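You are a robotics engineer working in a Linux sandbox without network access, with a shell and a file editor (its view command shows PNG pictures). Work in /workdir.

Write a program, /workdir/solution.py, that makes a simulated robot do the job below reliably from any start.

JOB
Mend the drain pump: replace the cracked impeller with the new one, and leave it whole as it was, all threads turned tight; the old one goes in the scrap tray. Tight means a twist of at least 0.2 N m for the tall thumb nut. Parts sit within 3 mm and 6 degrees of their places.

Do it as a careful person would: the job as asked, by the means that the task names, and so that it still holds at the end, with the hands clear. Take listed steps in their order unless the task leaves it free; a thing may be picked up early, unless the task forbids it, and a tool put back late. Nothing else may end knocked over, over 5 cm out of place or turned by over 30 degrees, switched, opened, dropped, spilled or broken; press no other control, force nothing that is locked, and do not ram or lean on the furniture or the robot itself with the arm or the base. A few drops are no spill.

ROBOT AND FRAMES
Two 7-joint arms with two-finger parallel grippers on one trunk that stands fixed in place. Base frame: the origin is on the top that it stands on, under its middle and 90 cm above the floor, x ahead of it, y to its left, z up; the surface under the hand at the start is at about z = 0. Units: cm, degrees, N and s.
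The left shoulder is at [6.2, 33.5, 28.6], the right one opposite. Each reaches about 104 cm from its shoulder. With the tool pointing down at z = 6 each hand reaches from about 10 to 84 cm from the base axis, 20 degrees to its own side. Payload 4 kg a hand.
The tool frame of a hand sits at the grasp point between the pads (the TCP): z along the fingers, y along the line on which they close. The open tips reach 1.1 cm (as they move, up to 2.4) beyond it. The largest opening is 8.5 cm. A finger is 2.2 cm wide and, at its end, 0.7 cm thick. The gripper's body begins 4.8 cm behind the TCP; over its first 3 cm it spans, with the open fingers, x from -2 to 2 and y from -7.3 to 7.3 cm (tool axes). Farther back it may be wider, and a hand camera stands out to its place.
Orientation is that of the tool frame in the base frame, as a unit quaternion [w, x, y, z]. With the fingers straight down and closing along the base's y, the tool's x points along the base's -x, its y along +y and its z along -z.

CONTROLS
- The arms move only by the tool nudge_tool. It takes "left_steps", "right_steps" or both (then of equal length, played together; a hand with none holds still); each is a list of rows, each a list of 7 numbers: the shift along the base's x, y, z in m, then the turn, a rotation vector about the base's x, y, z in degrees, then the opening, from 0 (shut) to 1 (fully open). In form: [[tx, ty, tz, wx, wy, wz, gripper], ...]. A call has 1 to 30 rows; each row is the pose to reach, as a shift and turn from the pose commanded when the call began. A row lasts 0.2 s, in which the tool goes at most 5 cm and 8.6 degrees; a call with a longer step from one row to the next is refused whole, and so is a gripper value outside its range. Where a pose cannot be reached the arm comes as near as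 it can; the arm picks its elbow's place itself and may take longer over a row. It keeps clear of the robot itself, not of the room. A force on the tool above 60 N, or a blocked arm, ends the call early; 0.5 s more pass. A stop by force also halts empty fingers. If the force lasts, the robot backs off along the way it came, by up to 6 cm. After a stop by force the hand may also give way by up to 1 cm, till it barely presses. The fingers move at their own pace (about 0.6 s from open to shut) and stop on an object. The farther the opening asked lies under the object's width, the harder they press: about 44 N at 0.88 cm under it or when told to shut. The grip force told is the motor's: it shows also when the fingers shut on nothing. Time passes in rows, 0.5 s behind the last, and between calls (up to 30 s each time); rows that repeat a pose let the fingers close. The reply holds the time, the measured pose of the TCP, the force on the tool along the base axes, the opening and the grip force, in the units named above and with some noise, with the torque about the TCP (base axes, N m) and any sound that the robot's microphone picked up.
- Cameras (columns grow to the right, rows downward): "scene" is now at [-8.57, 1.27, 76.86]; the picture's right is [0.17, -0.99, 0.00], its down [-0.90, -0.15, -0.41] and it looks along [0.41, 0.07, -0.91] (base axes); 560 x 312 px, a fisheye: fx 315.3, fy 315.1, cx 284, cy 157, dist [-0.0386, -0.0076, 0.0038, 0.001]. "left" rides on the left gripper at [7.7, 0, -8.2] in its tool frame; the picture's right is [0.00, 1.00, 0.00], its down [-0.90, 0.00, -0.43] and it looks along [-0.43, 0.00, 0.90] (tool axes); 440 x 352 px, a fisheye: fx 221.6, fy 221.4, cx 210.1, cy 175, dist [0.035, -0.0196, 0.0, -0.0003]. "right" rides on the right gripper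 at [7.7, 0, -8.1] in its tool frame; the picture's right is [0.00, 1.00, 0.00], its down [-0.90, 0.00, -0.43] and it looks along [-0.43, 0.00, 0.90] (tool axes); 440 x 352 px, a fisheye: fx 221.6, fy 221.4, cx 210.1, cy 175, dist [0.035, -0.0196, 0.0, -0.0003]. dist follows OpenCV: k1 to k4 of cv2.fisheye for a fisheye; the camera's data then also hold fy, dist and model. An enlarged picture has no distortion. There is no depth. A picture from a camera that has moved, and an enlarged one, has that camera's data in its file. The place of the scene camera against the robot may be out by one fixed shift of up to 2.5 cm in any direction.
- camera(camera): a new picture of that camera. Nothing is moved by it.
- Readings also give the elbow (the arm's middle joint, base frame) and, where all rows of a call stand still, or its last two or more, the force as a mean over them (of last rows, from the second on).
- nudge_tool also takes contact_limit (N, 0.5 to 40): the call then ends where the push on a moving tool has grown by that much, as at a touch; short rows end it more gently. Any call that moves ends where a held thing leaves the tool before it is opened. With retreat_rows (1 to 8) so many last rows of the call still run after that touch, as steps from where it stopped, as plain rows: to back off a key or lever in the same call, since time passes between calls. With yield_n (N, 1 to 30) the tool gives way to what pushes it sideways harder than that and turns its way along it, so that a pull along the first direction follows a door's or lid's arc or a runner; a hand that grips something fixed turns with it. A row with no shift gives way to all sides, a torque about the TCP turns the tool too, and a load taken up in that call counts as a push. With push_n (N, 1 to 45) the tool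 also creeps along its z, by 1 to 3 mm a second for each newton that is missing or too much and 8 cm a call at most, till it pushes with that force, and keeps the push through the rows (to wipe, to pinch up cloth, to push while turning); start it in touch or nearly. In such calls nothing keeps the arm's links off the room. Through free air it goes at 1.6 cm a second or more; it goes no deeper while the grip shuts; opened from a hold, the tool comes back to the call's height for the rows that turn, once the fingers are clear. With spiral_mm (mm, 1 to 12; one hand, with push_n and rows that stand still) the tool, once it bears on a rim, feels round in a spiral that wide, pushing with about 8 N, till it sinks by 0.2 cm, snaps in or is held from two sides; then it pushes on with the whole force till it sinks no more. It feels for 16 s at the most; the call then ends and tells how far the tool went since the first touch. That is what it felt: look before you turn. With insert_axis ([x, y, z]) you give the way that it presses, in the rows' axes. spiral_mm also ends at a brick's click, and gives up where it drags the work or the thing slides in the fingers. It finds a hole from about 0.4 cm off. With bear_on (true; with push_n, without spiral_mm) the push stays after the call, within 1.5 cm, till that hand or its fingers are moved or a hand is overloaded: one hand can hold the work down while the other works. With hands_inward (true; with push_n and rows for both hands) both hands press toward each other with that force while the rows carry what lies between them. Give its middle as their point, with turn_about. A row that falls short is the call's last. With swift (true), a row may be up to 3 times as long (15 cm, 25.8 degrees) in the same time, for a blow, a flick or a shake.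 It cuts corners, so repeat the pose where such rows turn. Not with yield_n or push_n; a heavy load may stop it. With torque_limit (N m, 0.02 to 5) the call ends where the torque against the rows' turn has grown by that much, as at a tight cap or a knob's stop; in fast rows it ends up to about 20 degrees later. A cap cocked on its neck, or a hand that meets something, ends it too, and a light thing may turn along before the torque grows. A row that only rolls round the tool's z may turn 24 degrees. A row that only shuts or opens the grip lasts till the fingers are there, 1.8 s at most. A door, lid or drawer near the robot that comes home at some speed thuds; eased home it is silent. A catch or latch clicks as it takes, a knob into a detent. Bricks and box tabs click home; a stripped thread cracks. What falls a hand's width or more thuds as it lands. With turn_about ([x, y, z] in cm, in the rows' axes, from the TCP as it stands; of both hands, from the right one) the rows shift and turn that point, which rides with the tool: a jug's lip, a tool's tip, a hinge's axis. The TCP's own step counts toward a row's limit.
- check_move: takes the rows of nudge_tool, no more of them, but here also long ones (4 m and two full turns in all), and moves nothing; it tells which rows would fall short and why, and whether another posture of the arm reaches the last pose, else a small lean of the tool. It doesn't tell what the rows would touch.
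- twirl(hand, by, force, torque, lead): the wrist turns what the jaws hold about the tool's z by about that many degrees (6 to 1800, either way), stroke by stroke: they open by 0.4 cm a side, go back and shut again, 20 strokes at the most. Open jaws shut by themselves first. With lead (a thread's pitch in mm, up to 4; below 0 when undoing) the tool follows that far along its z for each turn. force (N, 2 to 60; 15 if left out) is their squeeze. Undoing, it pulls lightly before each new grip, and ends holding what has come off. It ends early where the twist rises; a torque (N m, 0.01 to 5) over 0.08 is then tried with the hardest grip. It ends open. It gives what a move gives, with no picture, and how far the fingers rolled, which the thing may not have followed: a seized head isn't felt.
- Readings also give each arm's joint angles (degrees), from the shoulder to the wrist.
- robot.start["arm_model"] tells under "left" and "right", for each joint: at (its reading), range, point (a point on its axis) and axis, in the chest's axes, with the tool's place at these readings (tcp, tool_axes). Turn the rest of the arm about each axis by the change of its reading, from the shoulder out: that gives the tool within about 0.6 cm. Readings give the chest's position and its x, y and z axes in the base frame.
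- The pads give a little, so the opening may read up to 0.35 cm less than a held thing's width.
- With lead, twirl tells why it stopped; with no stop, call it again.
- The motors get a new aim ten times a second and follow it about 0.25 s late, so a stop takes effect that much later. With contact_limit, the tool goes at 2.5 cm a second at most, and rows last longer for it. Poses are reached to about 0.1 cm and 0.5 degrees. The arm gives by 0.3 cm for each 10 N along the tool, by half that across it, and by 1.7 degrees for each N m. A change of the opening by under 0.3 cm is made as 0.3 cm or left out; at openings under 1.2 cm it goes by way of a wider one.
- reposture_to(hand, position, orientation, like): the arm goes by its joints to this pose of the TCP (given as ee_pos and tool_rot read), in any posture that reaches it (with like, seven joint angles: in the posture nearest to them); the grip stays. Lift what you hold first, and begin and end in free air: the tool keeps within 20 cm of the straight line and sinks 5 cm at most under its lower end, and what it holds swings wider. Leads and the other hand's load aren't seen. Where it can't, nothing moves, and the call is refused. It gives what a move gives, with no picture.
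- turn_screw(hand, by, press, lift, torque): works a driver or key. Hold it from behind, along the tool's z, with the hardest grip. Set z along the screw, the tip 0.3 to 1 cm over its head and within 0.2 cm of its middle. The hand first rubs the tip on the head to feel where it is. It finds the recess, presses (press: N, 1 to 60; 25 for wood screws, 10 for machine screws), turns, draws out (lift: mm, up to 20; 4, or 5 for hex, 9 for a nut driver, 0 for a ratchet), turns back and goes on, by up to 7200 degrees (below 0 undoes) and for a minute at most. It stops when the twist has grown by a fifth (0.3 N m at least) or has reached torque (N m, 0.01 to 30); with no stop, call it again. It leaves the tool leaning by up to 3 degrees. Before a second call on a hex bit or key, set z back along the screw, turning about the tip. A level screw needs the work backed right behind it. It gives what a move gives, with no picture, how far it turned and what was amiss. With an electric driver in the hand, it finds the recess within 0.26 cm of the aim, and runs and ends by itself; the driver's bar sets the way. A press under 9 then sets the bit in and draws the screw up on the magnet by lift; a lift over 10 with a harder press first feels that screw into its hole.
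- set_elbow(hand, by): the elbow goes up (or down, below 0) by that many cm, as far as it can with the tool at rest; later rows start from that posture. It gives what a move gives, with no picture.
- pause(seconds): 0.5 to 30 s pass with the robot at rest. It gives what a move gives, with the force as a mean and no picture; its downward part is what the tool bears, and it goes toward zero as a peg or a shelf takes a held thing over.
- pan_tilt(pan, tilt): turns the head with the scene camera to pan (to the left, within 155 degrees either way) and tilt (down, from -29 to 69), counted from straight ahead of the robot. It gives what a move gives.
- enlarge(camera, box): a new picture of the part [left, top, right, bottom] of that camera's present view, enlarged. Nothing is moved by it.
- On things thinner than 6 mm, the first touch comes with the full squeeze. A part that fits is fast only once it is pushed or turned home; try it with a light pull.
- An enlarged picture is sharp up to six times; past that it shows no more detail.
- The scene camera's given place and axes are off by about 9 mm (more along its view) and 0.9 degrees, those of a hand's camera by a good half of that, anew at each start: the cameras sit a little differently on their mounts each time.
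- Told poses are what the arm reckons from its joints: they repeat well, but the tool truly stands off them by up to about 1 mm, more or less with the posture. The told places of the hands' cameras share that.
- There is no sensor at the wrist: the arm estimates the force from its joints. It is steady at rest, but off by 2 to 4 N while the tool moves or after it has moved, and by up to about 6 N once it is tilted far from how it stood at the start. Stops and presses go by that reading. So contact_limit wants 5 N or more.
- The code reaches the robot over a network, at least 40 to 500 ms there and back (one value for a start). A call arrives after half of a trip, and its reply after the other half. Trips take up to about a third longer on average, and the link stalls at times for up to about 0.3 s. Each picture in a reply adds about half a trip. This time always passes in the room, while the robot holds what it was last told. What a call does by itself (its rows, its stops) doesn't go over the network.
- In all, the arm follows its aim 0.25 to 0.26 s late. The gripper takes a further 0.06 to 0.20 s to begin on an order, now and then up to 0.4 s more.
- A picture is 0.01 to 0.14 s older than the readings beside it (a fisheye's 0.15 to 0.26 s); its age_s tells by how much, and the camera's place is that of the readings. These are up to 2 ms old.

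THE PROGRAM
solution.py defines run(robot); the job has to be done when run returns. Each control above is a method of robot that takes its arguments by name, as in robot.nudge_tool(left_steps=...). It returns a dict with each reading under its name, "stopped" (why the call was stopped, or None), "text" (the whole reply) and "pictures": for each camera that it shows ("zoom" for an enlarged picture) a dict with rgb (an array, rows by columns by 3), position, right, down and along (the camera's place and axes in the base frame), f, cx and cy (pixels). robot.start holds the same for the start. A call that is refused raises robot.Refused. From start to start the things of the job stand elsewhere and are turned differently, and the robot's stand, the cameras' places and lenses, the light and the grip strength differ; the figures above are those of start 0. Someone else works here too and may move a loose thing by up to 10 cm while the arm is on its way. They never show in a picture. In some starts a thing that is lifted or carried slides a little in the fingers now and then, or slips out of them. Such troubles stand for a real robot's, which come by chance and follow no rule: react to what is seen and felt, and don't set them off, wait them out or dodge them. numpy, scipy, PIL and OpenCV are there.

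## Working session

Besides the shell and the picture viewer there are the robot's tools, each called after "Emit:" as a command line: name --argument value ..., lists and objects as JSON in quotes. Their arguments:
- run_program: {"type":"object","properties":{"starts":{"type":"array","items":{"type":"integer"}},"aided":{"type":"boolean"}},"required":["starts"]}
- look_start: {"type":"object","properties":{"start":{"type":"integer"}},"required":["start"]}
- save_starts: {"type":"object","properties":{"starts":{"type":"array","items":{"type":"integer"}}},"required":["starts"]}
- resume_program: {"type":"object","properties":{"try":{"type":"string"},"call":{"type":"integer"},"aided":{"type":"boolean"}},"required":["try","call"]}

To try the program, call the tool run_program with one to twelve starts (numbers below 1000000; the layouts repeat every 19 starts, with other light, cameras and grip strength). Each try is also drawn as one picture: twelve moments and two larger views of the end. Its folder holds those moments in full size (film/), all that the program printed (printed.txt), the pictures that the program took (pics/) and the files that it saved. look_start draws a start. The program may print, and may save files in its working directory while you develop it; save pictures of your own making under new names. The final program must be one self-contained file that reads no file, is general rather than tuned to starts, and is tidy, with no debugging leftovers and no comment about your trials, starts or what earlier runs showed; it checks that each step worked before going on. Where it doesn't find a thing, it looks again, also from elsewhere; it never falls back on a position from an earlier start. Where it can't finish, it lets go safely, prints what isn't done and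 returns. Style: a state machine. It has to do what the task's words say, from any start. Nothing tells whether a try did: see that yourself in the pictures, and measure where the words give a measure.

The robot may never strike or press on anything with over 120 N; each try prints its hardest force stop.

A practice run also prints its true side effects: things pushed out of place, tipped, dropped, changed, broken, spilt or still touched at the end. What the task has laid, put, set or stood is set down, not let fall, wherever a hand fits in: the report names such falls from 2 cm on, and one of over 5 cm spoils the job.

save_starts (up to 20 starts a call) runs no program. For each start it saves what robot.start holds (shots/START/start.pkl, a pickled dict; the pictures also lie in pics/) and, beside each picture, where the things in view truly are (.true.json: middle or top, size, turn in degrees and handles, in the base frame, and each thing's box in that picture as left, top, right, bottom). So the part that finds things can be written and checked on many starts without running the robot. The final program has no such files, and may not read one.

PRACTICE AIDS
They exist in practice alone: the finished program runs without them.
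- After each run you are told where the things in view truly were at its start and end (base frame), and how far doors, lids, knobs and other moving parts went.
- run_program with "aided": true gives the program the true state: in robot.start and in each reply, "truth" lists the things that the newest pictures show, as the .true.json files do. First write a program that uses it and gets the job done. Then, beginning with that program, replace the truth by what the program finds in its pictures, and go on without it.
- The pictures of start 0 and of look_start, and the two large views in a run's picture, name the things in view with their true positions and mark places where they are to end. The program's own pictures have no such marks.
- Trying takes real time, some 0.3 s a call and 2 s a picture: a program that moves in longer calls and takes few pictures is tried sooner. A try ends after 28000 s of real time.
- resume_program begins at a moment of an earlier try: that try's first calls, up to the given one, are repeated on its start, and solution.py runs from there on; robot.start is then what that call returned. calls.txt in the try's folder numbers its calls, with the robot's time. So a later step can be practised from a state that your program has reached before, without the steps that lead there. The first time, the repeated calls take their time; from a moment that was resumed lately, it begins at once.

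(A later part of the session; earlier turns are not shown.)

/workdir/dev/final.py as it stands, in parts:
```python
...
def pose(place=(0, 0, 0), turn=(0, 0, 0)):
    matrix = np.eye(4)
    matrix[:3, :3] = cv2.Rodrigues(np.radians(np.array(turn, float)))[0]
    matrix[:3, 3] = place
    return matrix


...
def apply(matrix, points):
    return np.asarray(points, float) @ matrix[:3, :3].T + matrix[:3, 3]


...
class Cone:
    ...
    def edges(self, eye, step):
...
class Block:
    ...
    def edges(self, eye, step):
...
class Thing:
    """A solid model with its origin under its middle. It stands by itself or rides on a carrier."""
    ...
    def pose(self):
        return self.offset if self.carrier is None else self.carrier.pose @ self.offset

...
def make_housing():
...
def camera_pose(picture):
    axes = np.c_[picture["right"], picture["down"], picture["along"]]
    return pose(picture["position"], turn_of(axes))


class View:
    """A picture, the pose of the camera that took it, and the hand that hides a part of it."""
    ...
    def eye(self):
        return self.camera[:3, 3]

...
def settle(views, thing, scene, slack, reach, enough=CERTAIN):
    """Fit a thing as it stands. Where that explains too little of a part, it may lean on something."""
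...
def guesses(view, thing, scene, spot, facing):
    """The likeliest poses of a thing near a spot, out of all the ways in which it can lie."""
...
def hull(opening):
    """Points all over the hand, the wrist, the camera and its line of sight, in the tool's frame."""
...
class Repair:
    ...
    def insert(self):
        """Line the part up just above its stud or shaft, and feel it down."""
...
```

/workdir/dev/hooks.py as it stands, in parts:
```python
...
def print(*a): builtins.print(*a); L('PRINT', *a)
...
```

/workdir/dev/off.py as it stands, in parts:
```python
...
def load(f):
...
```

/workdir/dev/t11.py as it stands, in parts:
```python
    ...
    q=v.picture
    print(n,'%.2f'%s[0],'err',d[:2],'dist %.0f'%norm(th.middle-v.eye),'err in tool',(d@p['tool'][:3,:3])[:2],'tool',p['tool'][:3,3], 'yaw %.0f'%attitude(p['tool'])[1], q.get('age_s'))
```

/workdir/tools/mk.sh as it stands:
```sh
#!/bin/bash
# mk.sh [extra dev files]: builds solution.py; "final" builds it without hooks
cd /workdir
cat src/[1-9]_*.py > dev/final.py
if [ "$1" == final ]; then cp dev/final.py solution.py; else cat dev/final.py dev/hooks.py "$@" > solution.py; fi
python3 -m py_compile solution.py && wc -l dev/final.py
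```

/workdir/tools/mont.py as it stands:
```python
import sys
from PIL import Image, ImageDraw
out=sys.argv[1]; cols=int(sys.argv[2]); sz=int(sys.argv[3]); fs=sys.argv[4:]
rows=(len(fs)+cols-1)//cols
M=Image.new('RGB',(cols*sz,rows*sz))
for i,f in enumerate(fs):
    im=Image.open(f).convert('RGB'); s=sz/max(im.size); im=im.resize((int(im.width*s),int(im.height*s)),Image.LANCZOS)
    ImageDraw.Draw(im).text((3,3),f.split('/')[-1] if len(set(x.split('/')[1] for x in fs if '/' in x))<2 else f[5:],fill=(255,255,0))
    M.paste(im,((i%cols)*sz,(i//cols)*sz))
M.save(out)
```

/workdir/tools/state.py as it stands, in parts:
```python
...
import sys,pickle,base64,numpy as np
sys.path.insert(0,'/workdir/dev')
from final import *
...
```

View /tmp/m117.png

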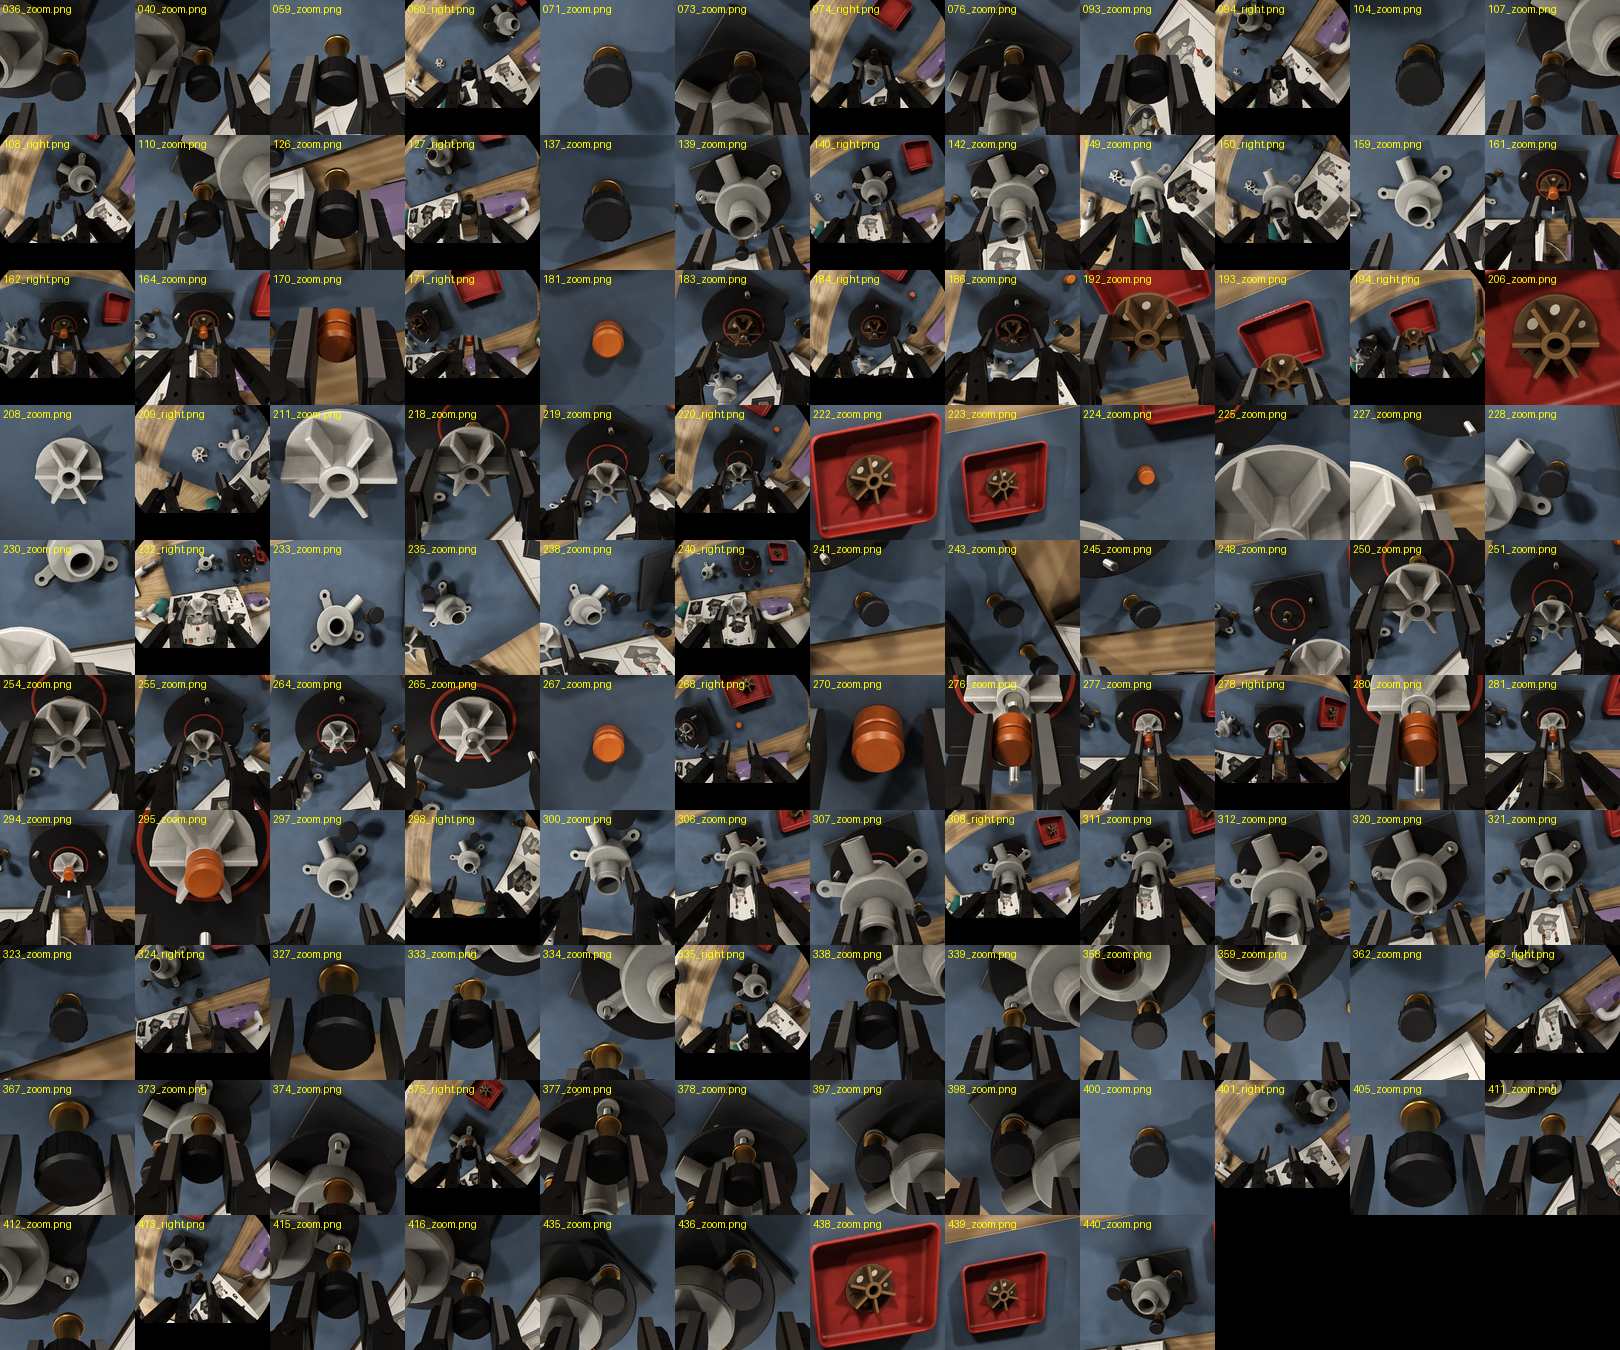

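View /tmp/ends.png

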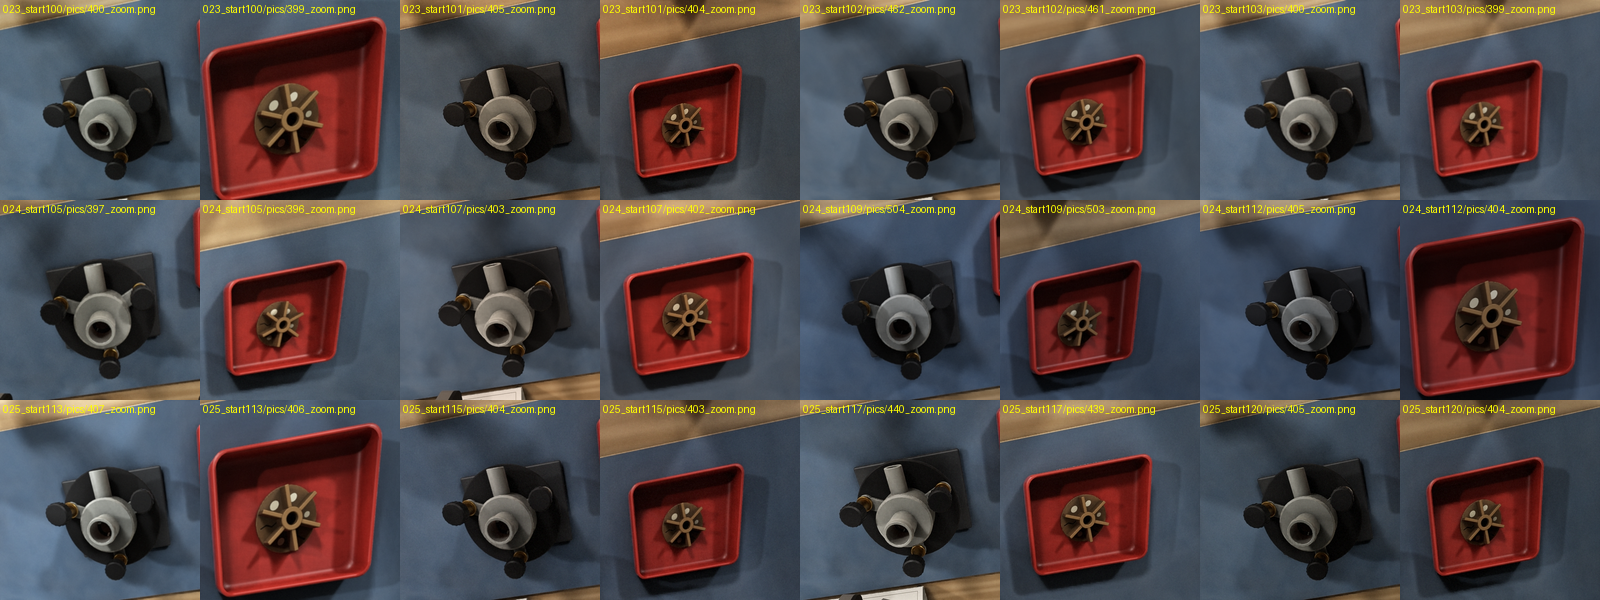

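```bash
cd /workdir; cat runs/025_start117/pics/209_right.json | head -c 900; echo; cat runs/025_start117/pics/211_zoom.json | head -c 700; echo; python3 tools/mont.py /tmp/h.png 3 520 runs/025_start117/pics/209_right.png runs/025_start117/pics/220_right.png runs/025_start117/pics/232_right.png runs/023_start102/pics/208_right.png runs/023_start102/pics/220_right.png runs/023_start102/pics/232_right.png; sed -n 178,200p runs/025_start117/calls.txt
```

```text
{"position": [27.43, -13.51, 21.56], "right": [0.8626, 0.5059, -0.0043], "down": [0.4582, -0.7778, 0.4301], "along": [0.2143, -0.373, -0.9028], "f": 221.6, "cx": 210.1, "cy": 175.0, "fy": 221.4, "dist": [0.035, -0.0196, 0.0, -0.0003], "model": "fisheye", "age_s": 0.225}
{"position": [27.5, -13.52, 11.64], "right": [0.863, 0.5053, -0.0027], "down": [0.4589, -0.7816, 0.4226], "along": [0.2114, -0.366, -0.9064], "f": 917.4, "cx": 220.3, "cy": -45.7, "age_s": 0.238}
178 932.7 s nudge_tool
179 933.7 s nudge_tool
180 934.8 s nudge_tool
181 936.4 s nudge_tool
182 936.5 s enlarge
183 940.4 s nudge_tool
184 940.6 s enlarge
185 941.1 s camera
186 946.3 s nudge_tool
187 946.6 s enlarge
188 947.9 s nudge_tool
189 949.2 s nudge_tool
190 951.5 s nudge_tool
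191 953.2 s nudge_tool
192 957.4 s nudge_tool
193 957.6 s enlarge
194 958.4 s enlarge
195 958.7 s camera
196 961.8 s nudge_tool
197 962.0 s enlarge
198 962.5 s enlarge
199 962.9 s enlarge
200 963.2 s enlarge
```

View /tmp/h.png

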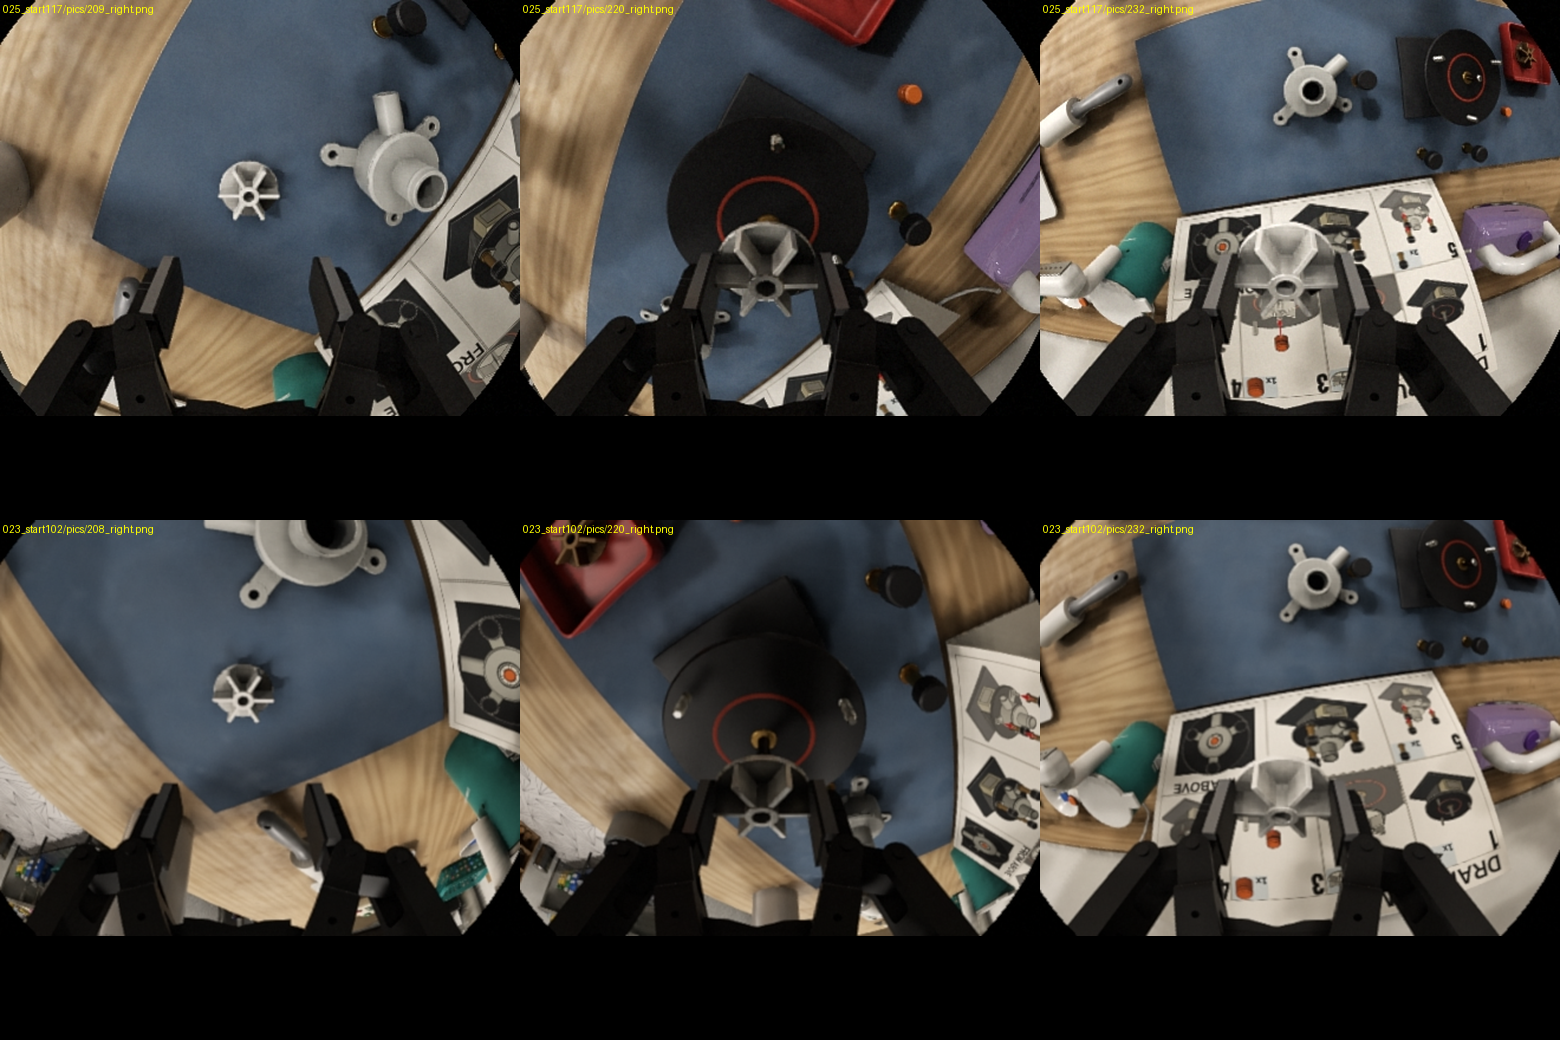

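```bash
cd /workdir; cat > /tmp/hm.py <<'E'
import sys, json, numpy as np
from PIL import Image
sys.path.insert(0,'/workdir/dev')
import final as F
def view(path):
    j=json.load(open(path+'.json')); j['rgb']=np.array(Image.open(path+'.png').convert('RGB'))
    for k in('position','right','down','along'): j[k]=np.array(j[k])
    hand=F.Thing('hand',[],1,0); hand.pose=F.pose((0,0,500))
    return F.View(j,F.camera_pose(j),hand)
def locate(path,spot):
    v=view(path); h=F.make_housing(); h.rests=h.rests[:1]; h.leanings=[]
    b=F.Thing('board',[F.Block(F.BLUE,(-40,-60,0),(60,60,0.9))],90,0); b.pose=np.eye(4)
    best=None
    for dx in(-4,0,4):
      for dy in(-4,0,4):
        sc=[b,h]; h.pose=np.eye(4)
        for h.pose in F.guesses(v,h,sc,np.array(spot,float)+[dx,dy,0],0)[:2]:
            m=F.settle([v],h,sc,F.STANDING,0.8,0)
            if best is None or m.share*m.count>best.share*best.count: best=m
    p=best.pose; print(path,'share %.2f'%best.share,np.round(p[:3,3],1),'yaw %.0f'%np.degrees(np.arctan2(p[1,0],p[0,0])))
    return p,v
for run,a,z,low,s0,s1 in(('025_start117','159_zoom','233_zoom','211_zoom',(39,-11,4),(32,-8,4)),('023_start102','159_zoom','233_zoom','212_zoom',(35,-9,4),(28,-7,4))):
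    d=f'/workdir/runs/{run}/pics/'
    p0,_=locate(d+a,s0); p1,_=locate(d+z,s1)
    print(' shift',np.round((p1-p0)[:2,3],1))
    c=view(d+low).camera
    j=json.load(open(d+'000_right.json')); 
    mount=F.pose((7.7,0,-8.1)); mount[:3,:3]=np.c_[[0,1,0],[-.9,0,-.43],[-.43,0,.9]]
    tool=c@np.linalg.inv(mount)
    h=F.make_housing()
    pts=F.apply(p0,np.vstack([F.apply(s.at,e) for s in h.solids for e,_ in s.edges(F.UP,0.2)]))
    hp=F.apply(tool,F.hull(6.2))
    print(' tcp',np.round(tool[:3,3],1),'least gap hand-housing %.1f'%np.linalg.norm(hp[:,None]-pts[None],axis=-1).min())
E
python3 /tmp/hm.py
```

```text
/workdir/runs/025_start117/pics/159_zoom share 0.60 [ 40.5 -12.3   0.9] yaw -41
/workdir/runs/025_start117/pics/233_zoom share 0.98 [ 34.1 -10.    0.9] yaw -54
 shift [-6.5  2.3]
 tcp [ 31.3 -20.1   3.4] least gap hand-housing 1.6
/workdir/runs/023_start102/pics/159_zoom share 0.95 [ 36.  -12.4   0.9] yaw -41
/workdir/runs/023_start102/pics/233_zoom share 0.98 [30.5 -8.9  0.9] yaw -50
 shift [-5.5  3.5]
 tcp [ 26.4 -19.9   3.5] least gap hand-housing 1.0
```

```bash
cd /workdir; cp solution.py /workdir/dev/solution_final_12of12.py; cat > solution.py <<'E'
import numpy as np


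def run(robot):
    def report(tag):
        reply = robot.camera(camera="scene")
        seen = list(reply.get("truth") or []) + list(robot.camera(camera="right").get("truth") or [])
        housing = [(t["centre"], t["yaw"], t["tilt"]) for t in seen if t["name"] == "pump housing"]
        print(tag, housing[:1])

    def go(dx, dy, dz, opening):
        rows = [[dx * k / 200, dy * k / 200, dz * k / 200, 0, 0, 0, opening / 8.5] for k in (1, 2, 2)]
        reply = robot.nudge_tool(right_steps=rows)
        report(f"t {reply['clock']} tcp {reply['right_ee_pos']} force {reply['right_wrist_force']} {reply['stopped']}")
        return reply

    report(f"start {robot.start['right_ee_pos']} {robot.start['right_tool_rot']}")
    z = robot.start["right_ee_pos"][2]
    while z > 3.5:
        z = go(0, 0, -min(1.0, z - 3.4), 6.2)["right_ee_pos"][2]
    go(0, 0, 0, 3.4)
    go(0, 0, 0, 3.4)
    for _ in range(10):
        go(0, 0, 1, 3.4)
    for _ in range(5):
        go(0, 4, 0, 3.4)
E
```

```text
(no output)
```

Emit:
resume_program --try "025_start117" --call 185 --aided true

```text
start 117: the program ran to its end; ended at 994 s after 83 calls; force stops 0; side effects: dp impeller is still touched; picture: runs/026_start117/film.png
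truly, at the start (base frame, cm): pump motor middle [33.5, 11.0, 5.4], turned -90.0 degrees; new impeller middle [31.5, -20.0, 1.8], turned -90.0 degrees; pump housing middle [33.6, 11.0, 10.4], turned -90.0 degrees; tall thumb nut middle [38.9, 11.0, 9.9], turned -90.0 degrees; tall thumb nut middle [31.2, 15.9, 9.9], turned -90.0 degrees; tall thumb nut middle [31.2, 6.1, 9.9], turned -90.0 degrees; scrap top [28.5, 30.0, 1.3], turned -90.0 degrees; starch trigger middle [45.4, 60.3, 18.1], turned to -0.0 degrees (shut 0.0, open 20.0); stain remover trigger middle [61.5, 59.7, 18.1], turned to -0.0 degrees (shut 0.0, open 20.0); starch spray bottle middle [48.9, 61.0, 11.6], turned -170.0 degrees; blue project board middle [34.5, 11.0, 0.5], turned -90.0 degrees; leaflet middle [59.0, -12.8, 13.7], turned -90.0 degrees; stain remover spray bottle middle [64.9, 60.9, 11.6], turned -160.0 degrees; clothes brush middle [31.0, 61.0, 1.8], turned -176.0 degrees; iron plug middle [72.8, -5.0, 17.2], turned -90.0 degrees; iron heat dial middle [62.5, 28.5, 7.9], turned to 0.0 degrees (shut 0.0, open 270.0)
truly, at the end (base frame, cm): pump motor middle [33.5, 11.0, 5.4], turned -90.0 degrees; new impeller middle [31.4, 0.0, 11.8], turned -90.0 degrees; pump housing middle [34.0, -9.8, 4.2], turned -144.0 degrees; shaft cap middle [39.1, 24.0, 1.7], turned -110.0 degrees; tall thumb nut middle [33.4, -2.7, 3.2], turned -36.0 degrees; tall thumb nut middle [45.2, 6.6, 3.2], turned -95.0 degrees; tall thumb nut middle [45.1, 15.3, 3.2], turned -47.0 degrees; cracked impeller middle [28.7, 30.0, 2.2], turned -50.0 degrees; scrap top [28.5, 30.0, 1.3], turned -90.0 degrees; blue project board middle [34.5, 11.0, 0.5], turned -90.0 degrees; starch trigger middle [45.4, 60.3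, 18.1], turned to -0.0 degrees (shut 0.0, open 20.0); starch spray bottle middle [48.9, 61.0, 11.6], turned -170.0 degrees; leaflet middle [59.0, -12.8, 13.7], turned -90.0 degrees; clothes brush middle [31.0, 61.0, 1.8], turned -176.0 degrees; scrap tray middle [28.5, 30.0, 2.3], turned -90.0 degrees; stain remover trigger middle [61.5, 59.7, 18.1], turned to -0.0 degrees (shut 0.0, open 20.0)
truly, parts that move: starch trigger turns from 0 (shut) to 20 (open) degrees: -0 at the start, -0 to -0 on the way, -0 at the end; stain remover trigger turns from 0 (shut) to 20 (open) degrees: -0 at the start, -0 to -0 on the way, -0 at the end; iron heat dial turns from 0 (shut) to 270 (open) degrees: 0 at the start, 0 to 0 on the way, 0 at the end; steamer lid turns from 0 (shut) to 95 (open) degrees: -0 at the start, -0 to -0 on the way, -0 at the end; steam button slides from 0 (shut) to 3 (open) mm: -0 at the start, -0 to -0 on the way, -0 at the end
 1.7] None [([34.0, -9.8, 4.2], -144.0, 0)]
t 945.0 tcp [31.37, -20.09, 11.5] force [0.4, -0.8, 1.7] None [([34.0, -9.8, 4.2], -144.0, 0)]
t 946.8 tcp [31.34, -20.08, 10.39] force [0.1, -0.8, 0.6] None [([34.0, -9.8, 4.2], -144.0, 0)]
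t 948.9 tcp [31.35, -20.14, 9.44] force [1.6, 0.2, 1.2] None [([34.0, -9.8, 4.2], -144.0, 0)]
t 950.7 tcp [31.34, -20.09, 8.47] force [0.8, -1.1, 1.4] None [([34.0, -9.8, 4.2], -144.0, 0)]
t 952.6 tcp [31.37, -20.07, 7.5] force [2.5, -0.5, 1.8] None [([34.0, -9.8, 4.2], -144.0, 0)]
t 954.5 tcp [31.35, -20.04, 6.49] force [1.8, -0.7, 3.5] None [([34.0, -9.8, 4.2], -144.0, 0)]
t 956.3 tcp [31.32, -20.08, 5.43] force [1.2, 0.3, 0.7] None [([34.0, -9.8, 4.2], -144.0, 0)]
t 958.4 tcp [31.33, -20.08, 4.45] force [1.5, -0.3, 2.3] None [([34.0, -9.8, 4.2], -144.0, 0)]
t 960.3 tcp [31.32, -20.1, 3.48] force [1.8, -0.3, 2.3] None [([34.0, -9.8, 4.2], -144.0, 0)]
t 962.5 tcp [31.33, -20.09, 3.5] force [1.8, 0.7, 3.6] None [([34.0, -9.8, 4.2], -144.0, 0)]
t 964.5 tcp [31.32, -20.1, 3.5] force [1.4, 0.6, 3.8] None [([34.0, -9.8, 4.2], -144.0, 0)]
t 966.6 tcp [31.42, -20.13, 4.49] force [0.5, 0.6, 1.9] None [([34.0, -9.8, 4.2], -144.0, 0)]
t 968.5 tcp [31.38, -20.08, 5.46] force [0.7, -0.4, 2.2] None [([34.0, -9.8, 4.2], -144.0, 0)]
t 970.5 tcp [31.38, -20.09, 6.43] force [1.4, 0.0, 3.2] None [([34.0, -9.8, 4.2], -144.0, 0)]
t 972.4 tcp [31.41, -20.08, 7.5] force [0.3, 0.4, 2.7] None [([34.0, -9.8, 4.2], -144.0, 0)]
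t 974.4 tcp [31.39, -20.1, 8.47] force [0.6, -1.8, 0.9] None [([34.0, -9.8, 4.2], -144.0, 0)]
t 976.3 tcp [31.4, -20.1, 9.45] force [0.5, 0.3, 3.8] None [([34.0, -9.8, 4.2], -144.0, 0)]
t 978.2 tcp [31.35, -20.12, 10.5] force [1.1, -1.7, 1.2] None [([34.0, -9.8, 4.2], -144.0, 0)]
t 980.2 tcp [31.33, -20.1, 11.5] force [-0.2, 1.1, 0.5] None [([34.0, -9.8, 4.2], -144.0, 0)]
t 982.1 tcp [31.34, -20.13, 12.43] force [-0.4, -0.7, 2.0] None [([34.0, -9.8, 4.2], -144.0, 0)]
t 984.0 tcp [31.35, -20.12, 13.47] force [0.1, 0.5, 1.2] None [([34.0, -9.8, 4.2], -144.0, 0)]
t 985.9 tcp [31.36, -16.11, 13.43] force [1.4, -1.4, 2.4] None [([34.0, -9.8, 4.2], -144.0, 0)]
t 987.8 tcp [31.32, -12.09, 13.43] force [-0.1, -0.2, 1.2] None [([34.0, -9.8, 4.2], -144.0, 0)]
t 989.7 tcp [31.37, -8.09, 13.49] force [0.1, 0.6, 3.0] None [([34.0, -9.8, 4.2], -144.0, 0)]
t 991.6 tcp [31.36, -4.05, 13.44] force [0.8, 0.2, 1.8] None [([34.0, -9.8, 4.2], -144.0, 0)]
t 993.5 tcp [31.34, -0.06, 13.45] force [0.4, -1.4, 1.5] None [([34.0, -9.8, 4.2], -144.0, 0)]
```

```bash
cd /workdir; tools/mk.sh final; md5sum solution.py dev/solution_final_12of12.py; head -4 runs/026_start117/printed.txt | cut -c1-250
```

```text
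1506 dev/final.py
decaba8a0cb4b832ee6978e64e39ac18  solution.py
decaba8a0cb4b832ee6978e64e39ac18  dev/solution_final_12of12.py
start [31.32, -20.09, 13.45] [0.0, 0.497, 0.868, -0.002] [([40.7, -11.8, 4.2], -131.0, 0)]
t 943.1 tcp [31.33, -20.1, 12.48] force [-0.2, 0.6, 1.7] None [([34.0, -9.8, 4.2], -144.0, 0)]
t 945.0 tcp [31.37, -20.09, 11.5] force [0.4, -0.8, 1.7] None [([34.0, -9.8, 4.2], -144.0, 0)]
t 946.8 tcp [31.34, -20.08, 10.39] force [0.1, -0.8, 0.6] None [([34.0, -9.8, 4.2], -144.0, 0)]
```

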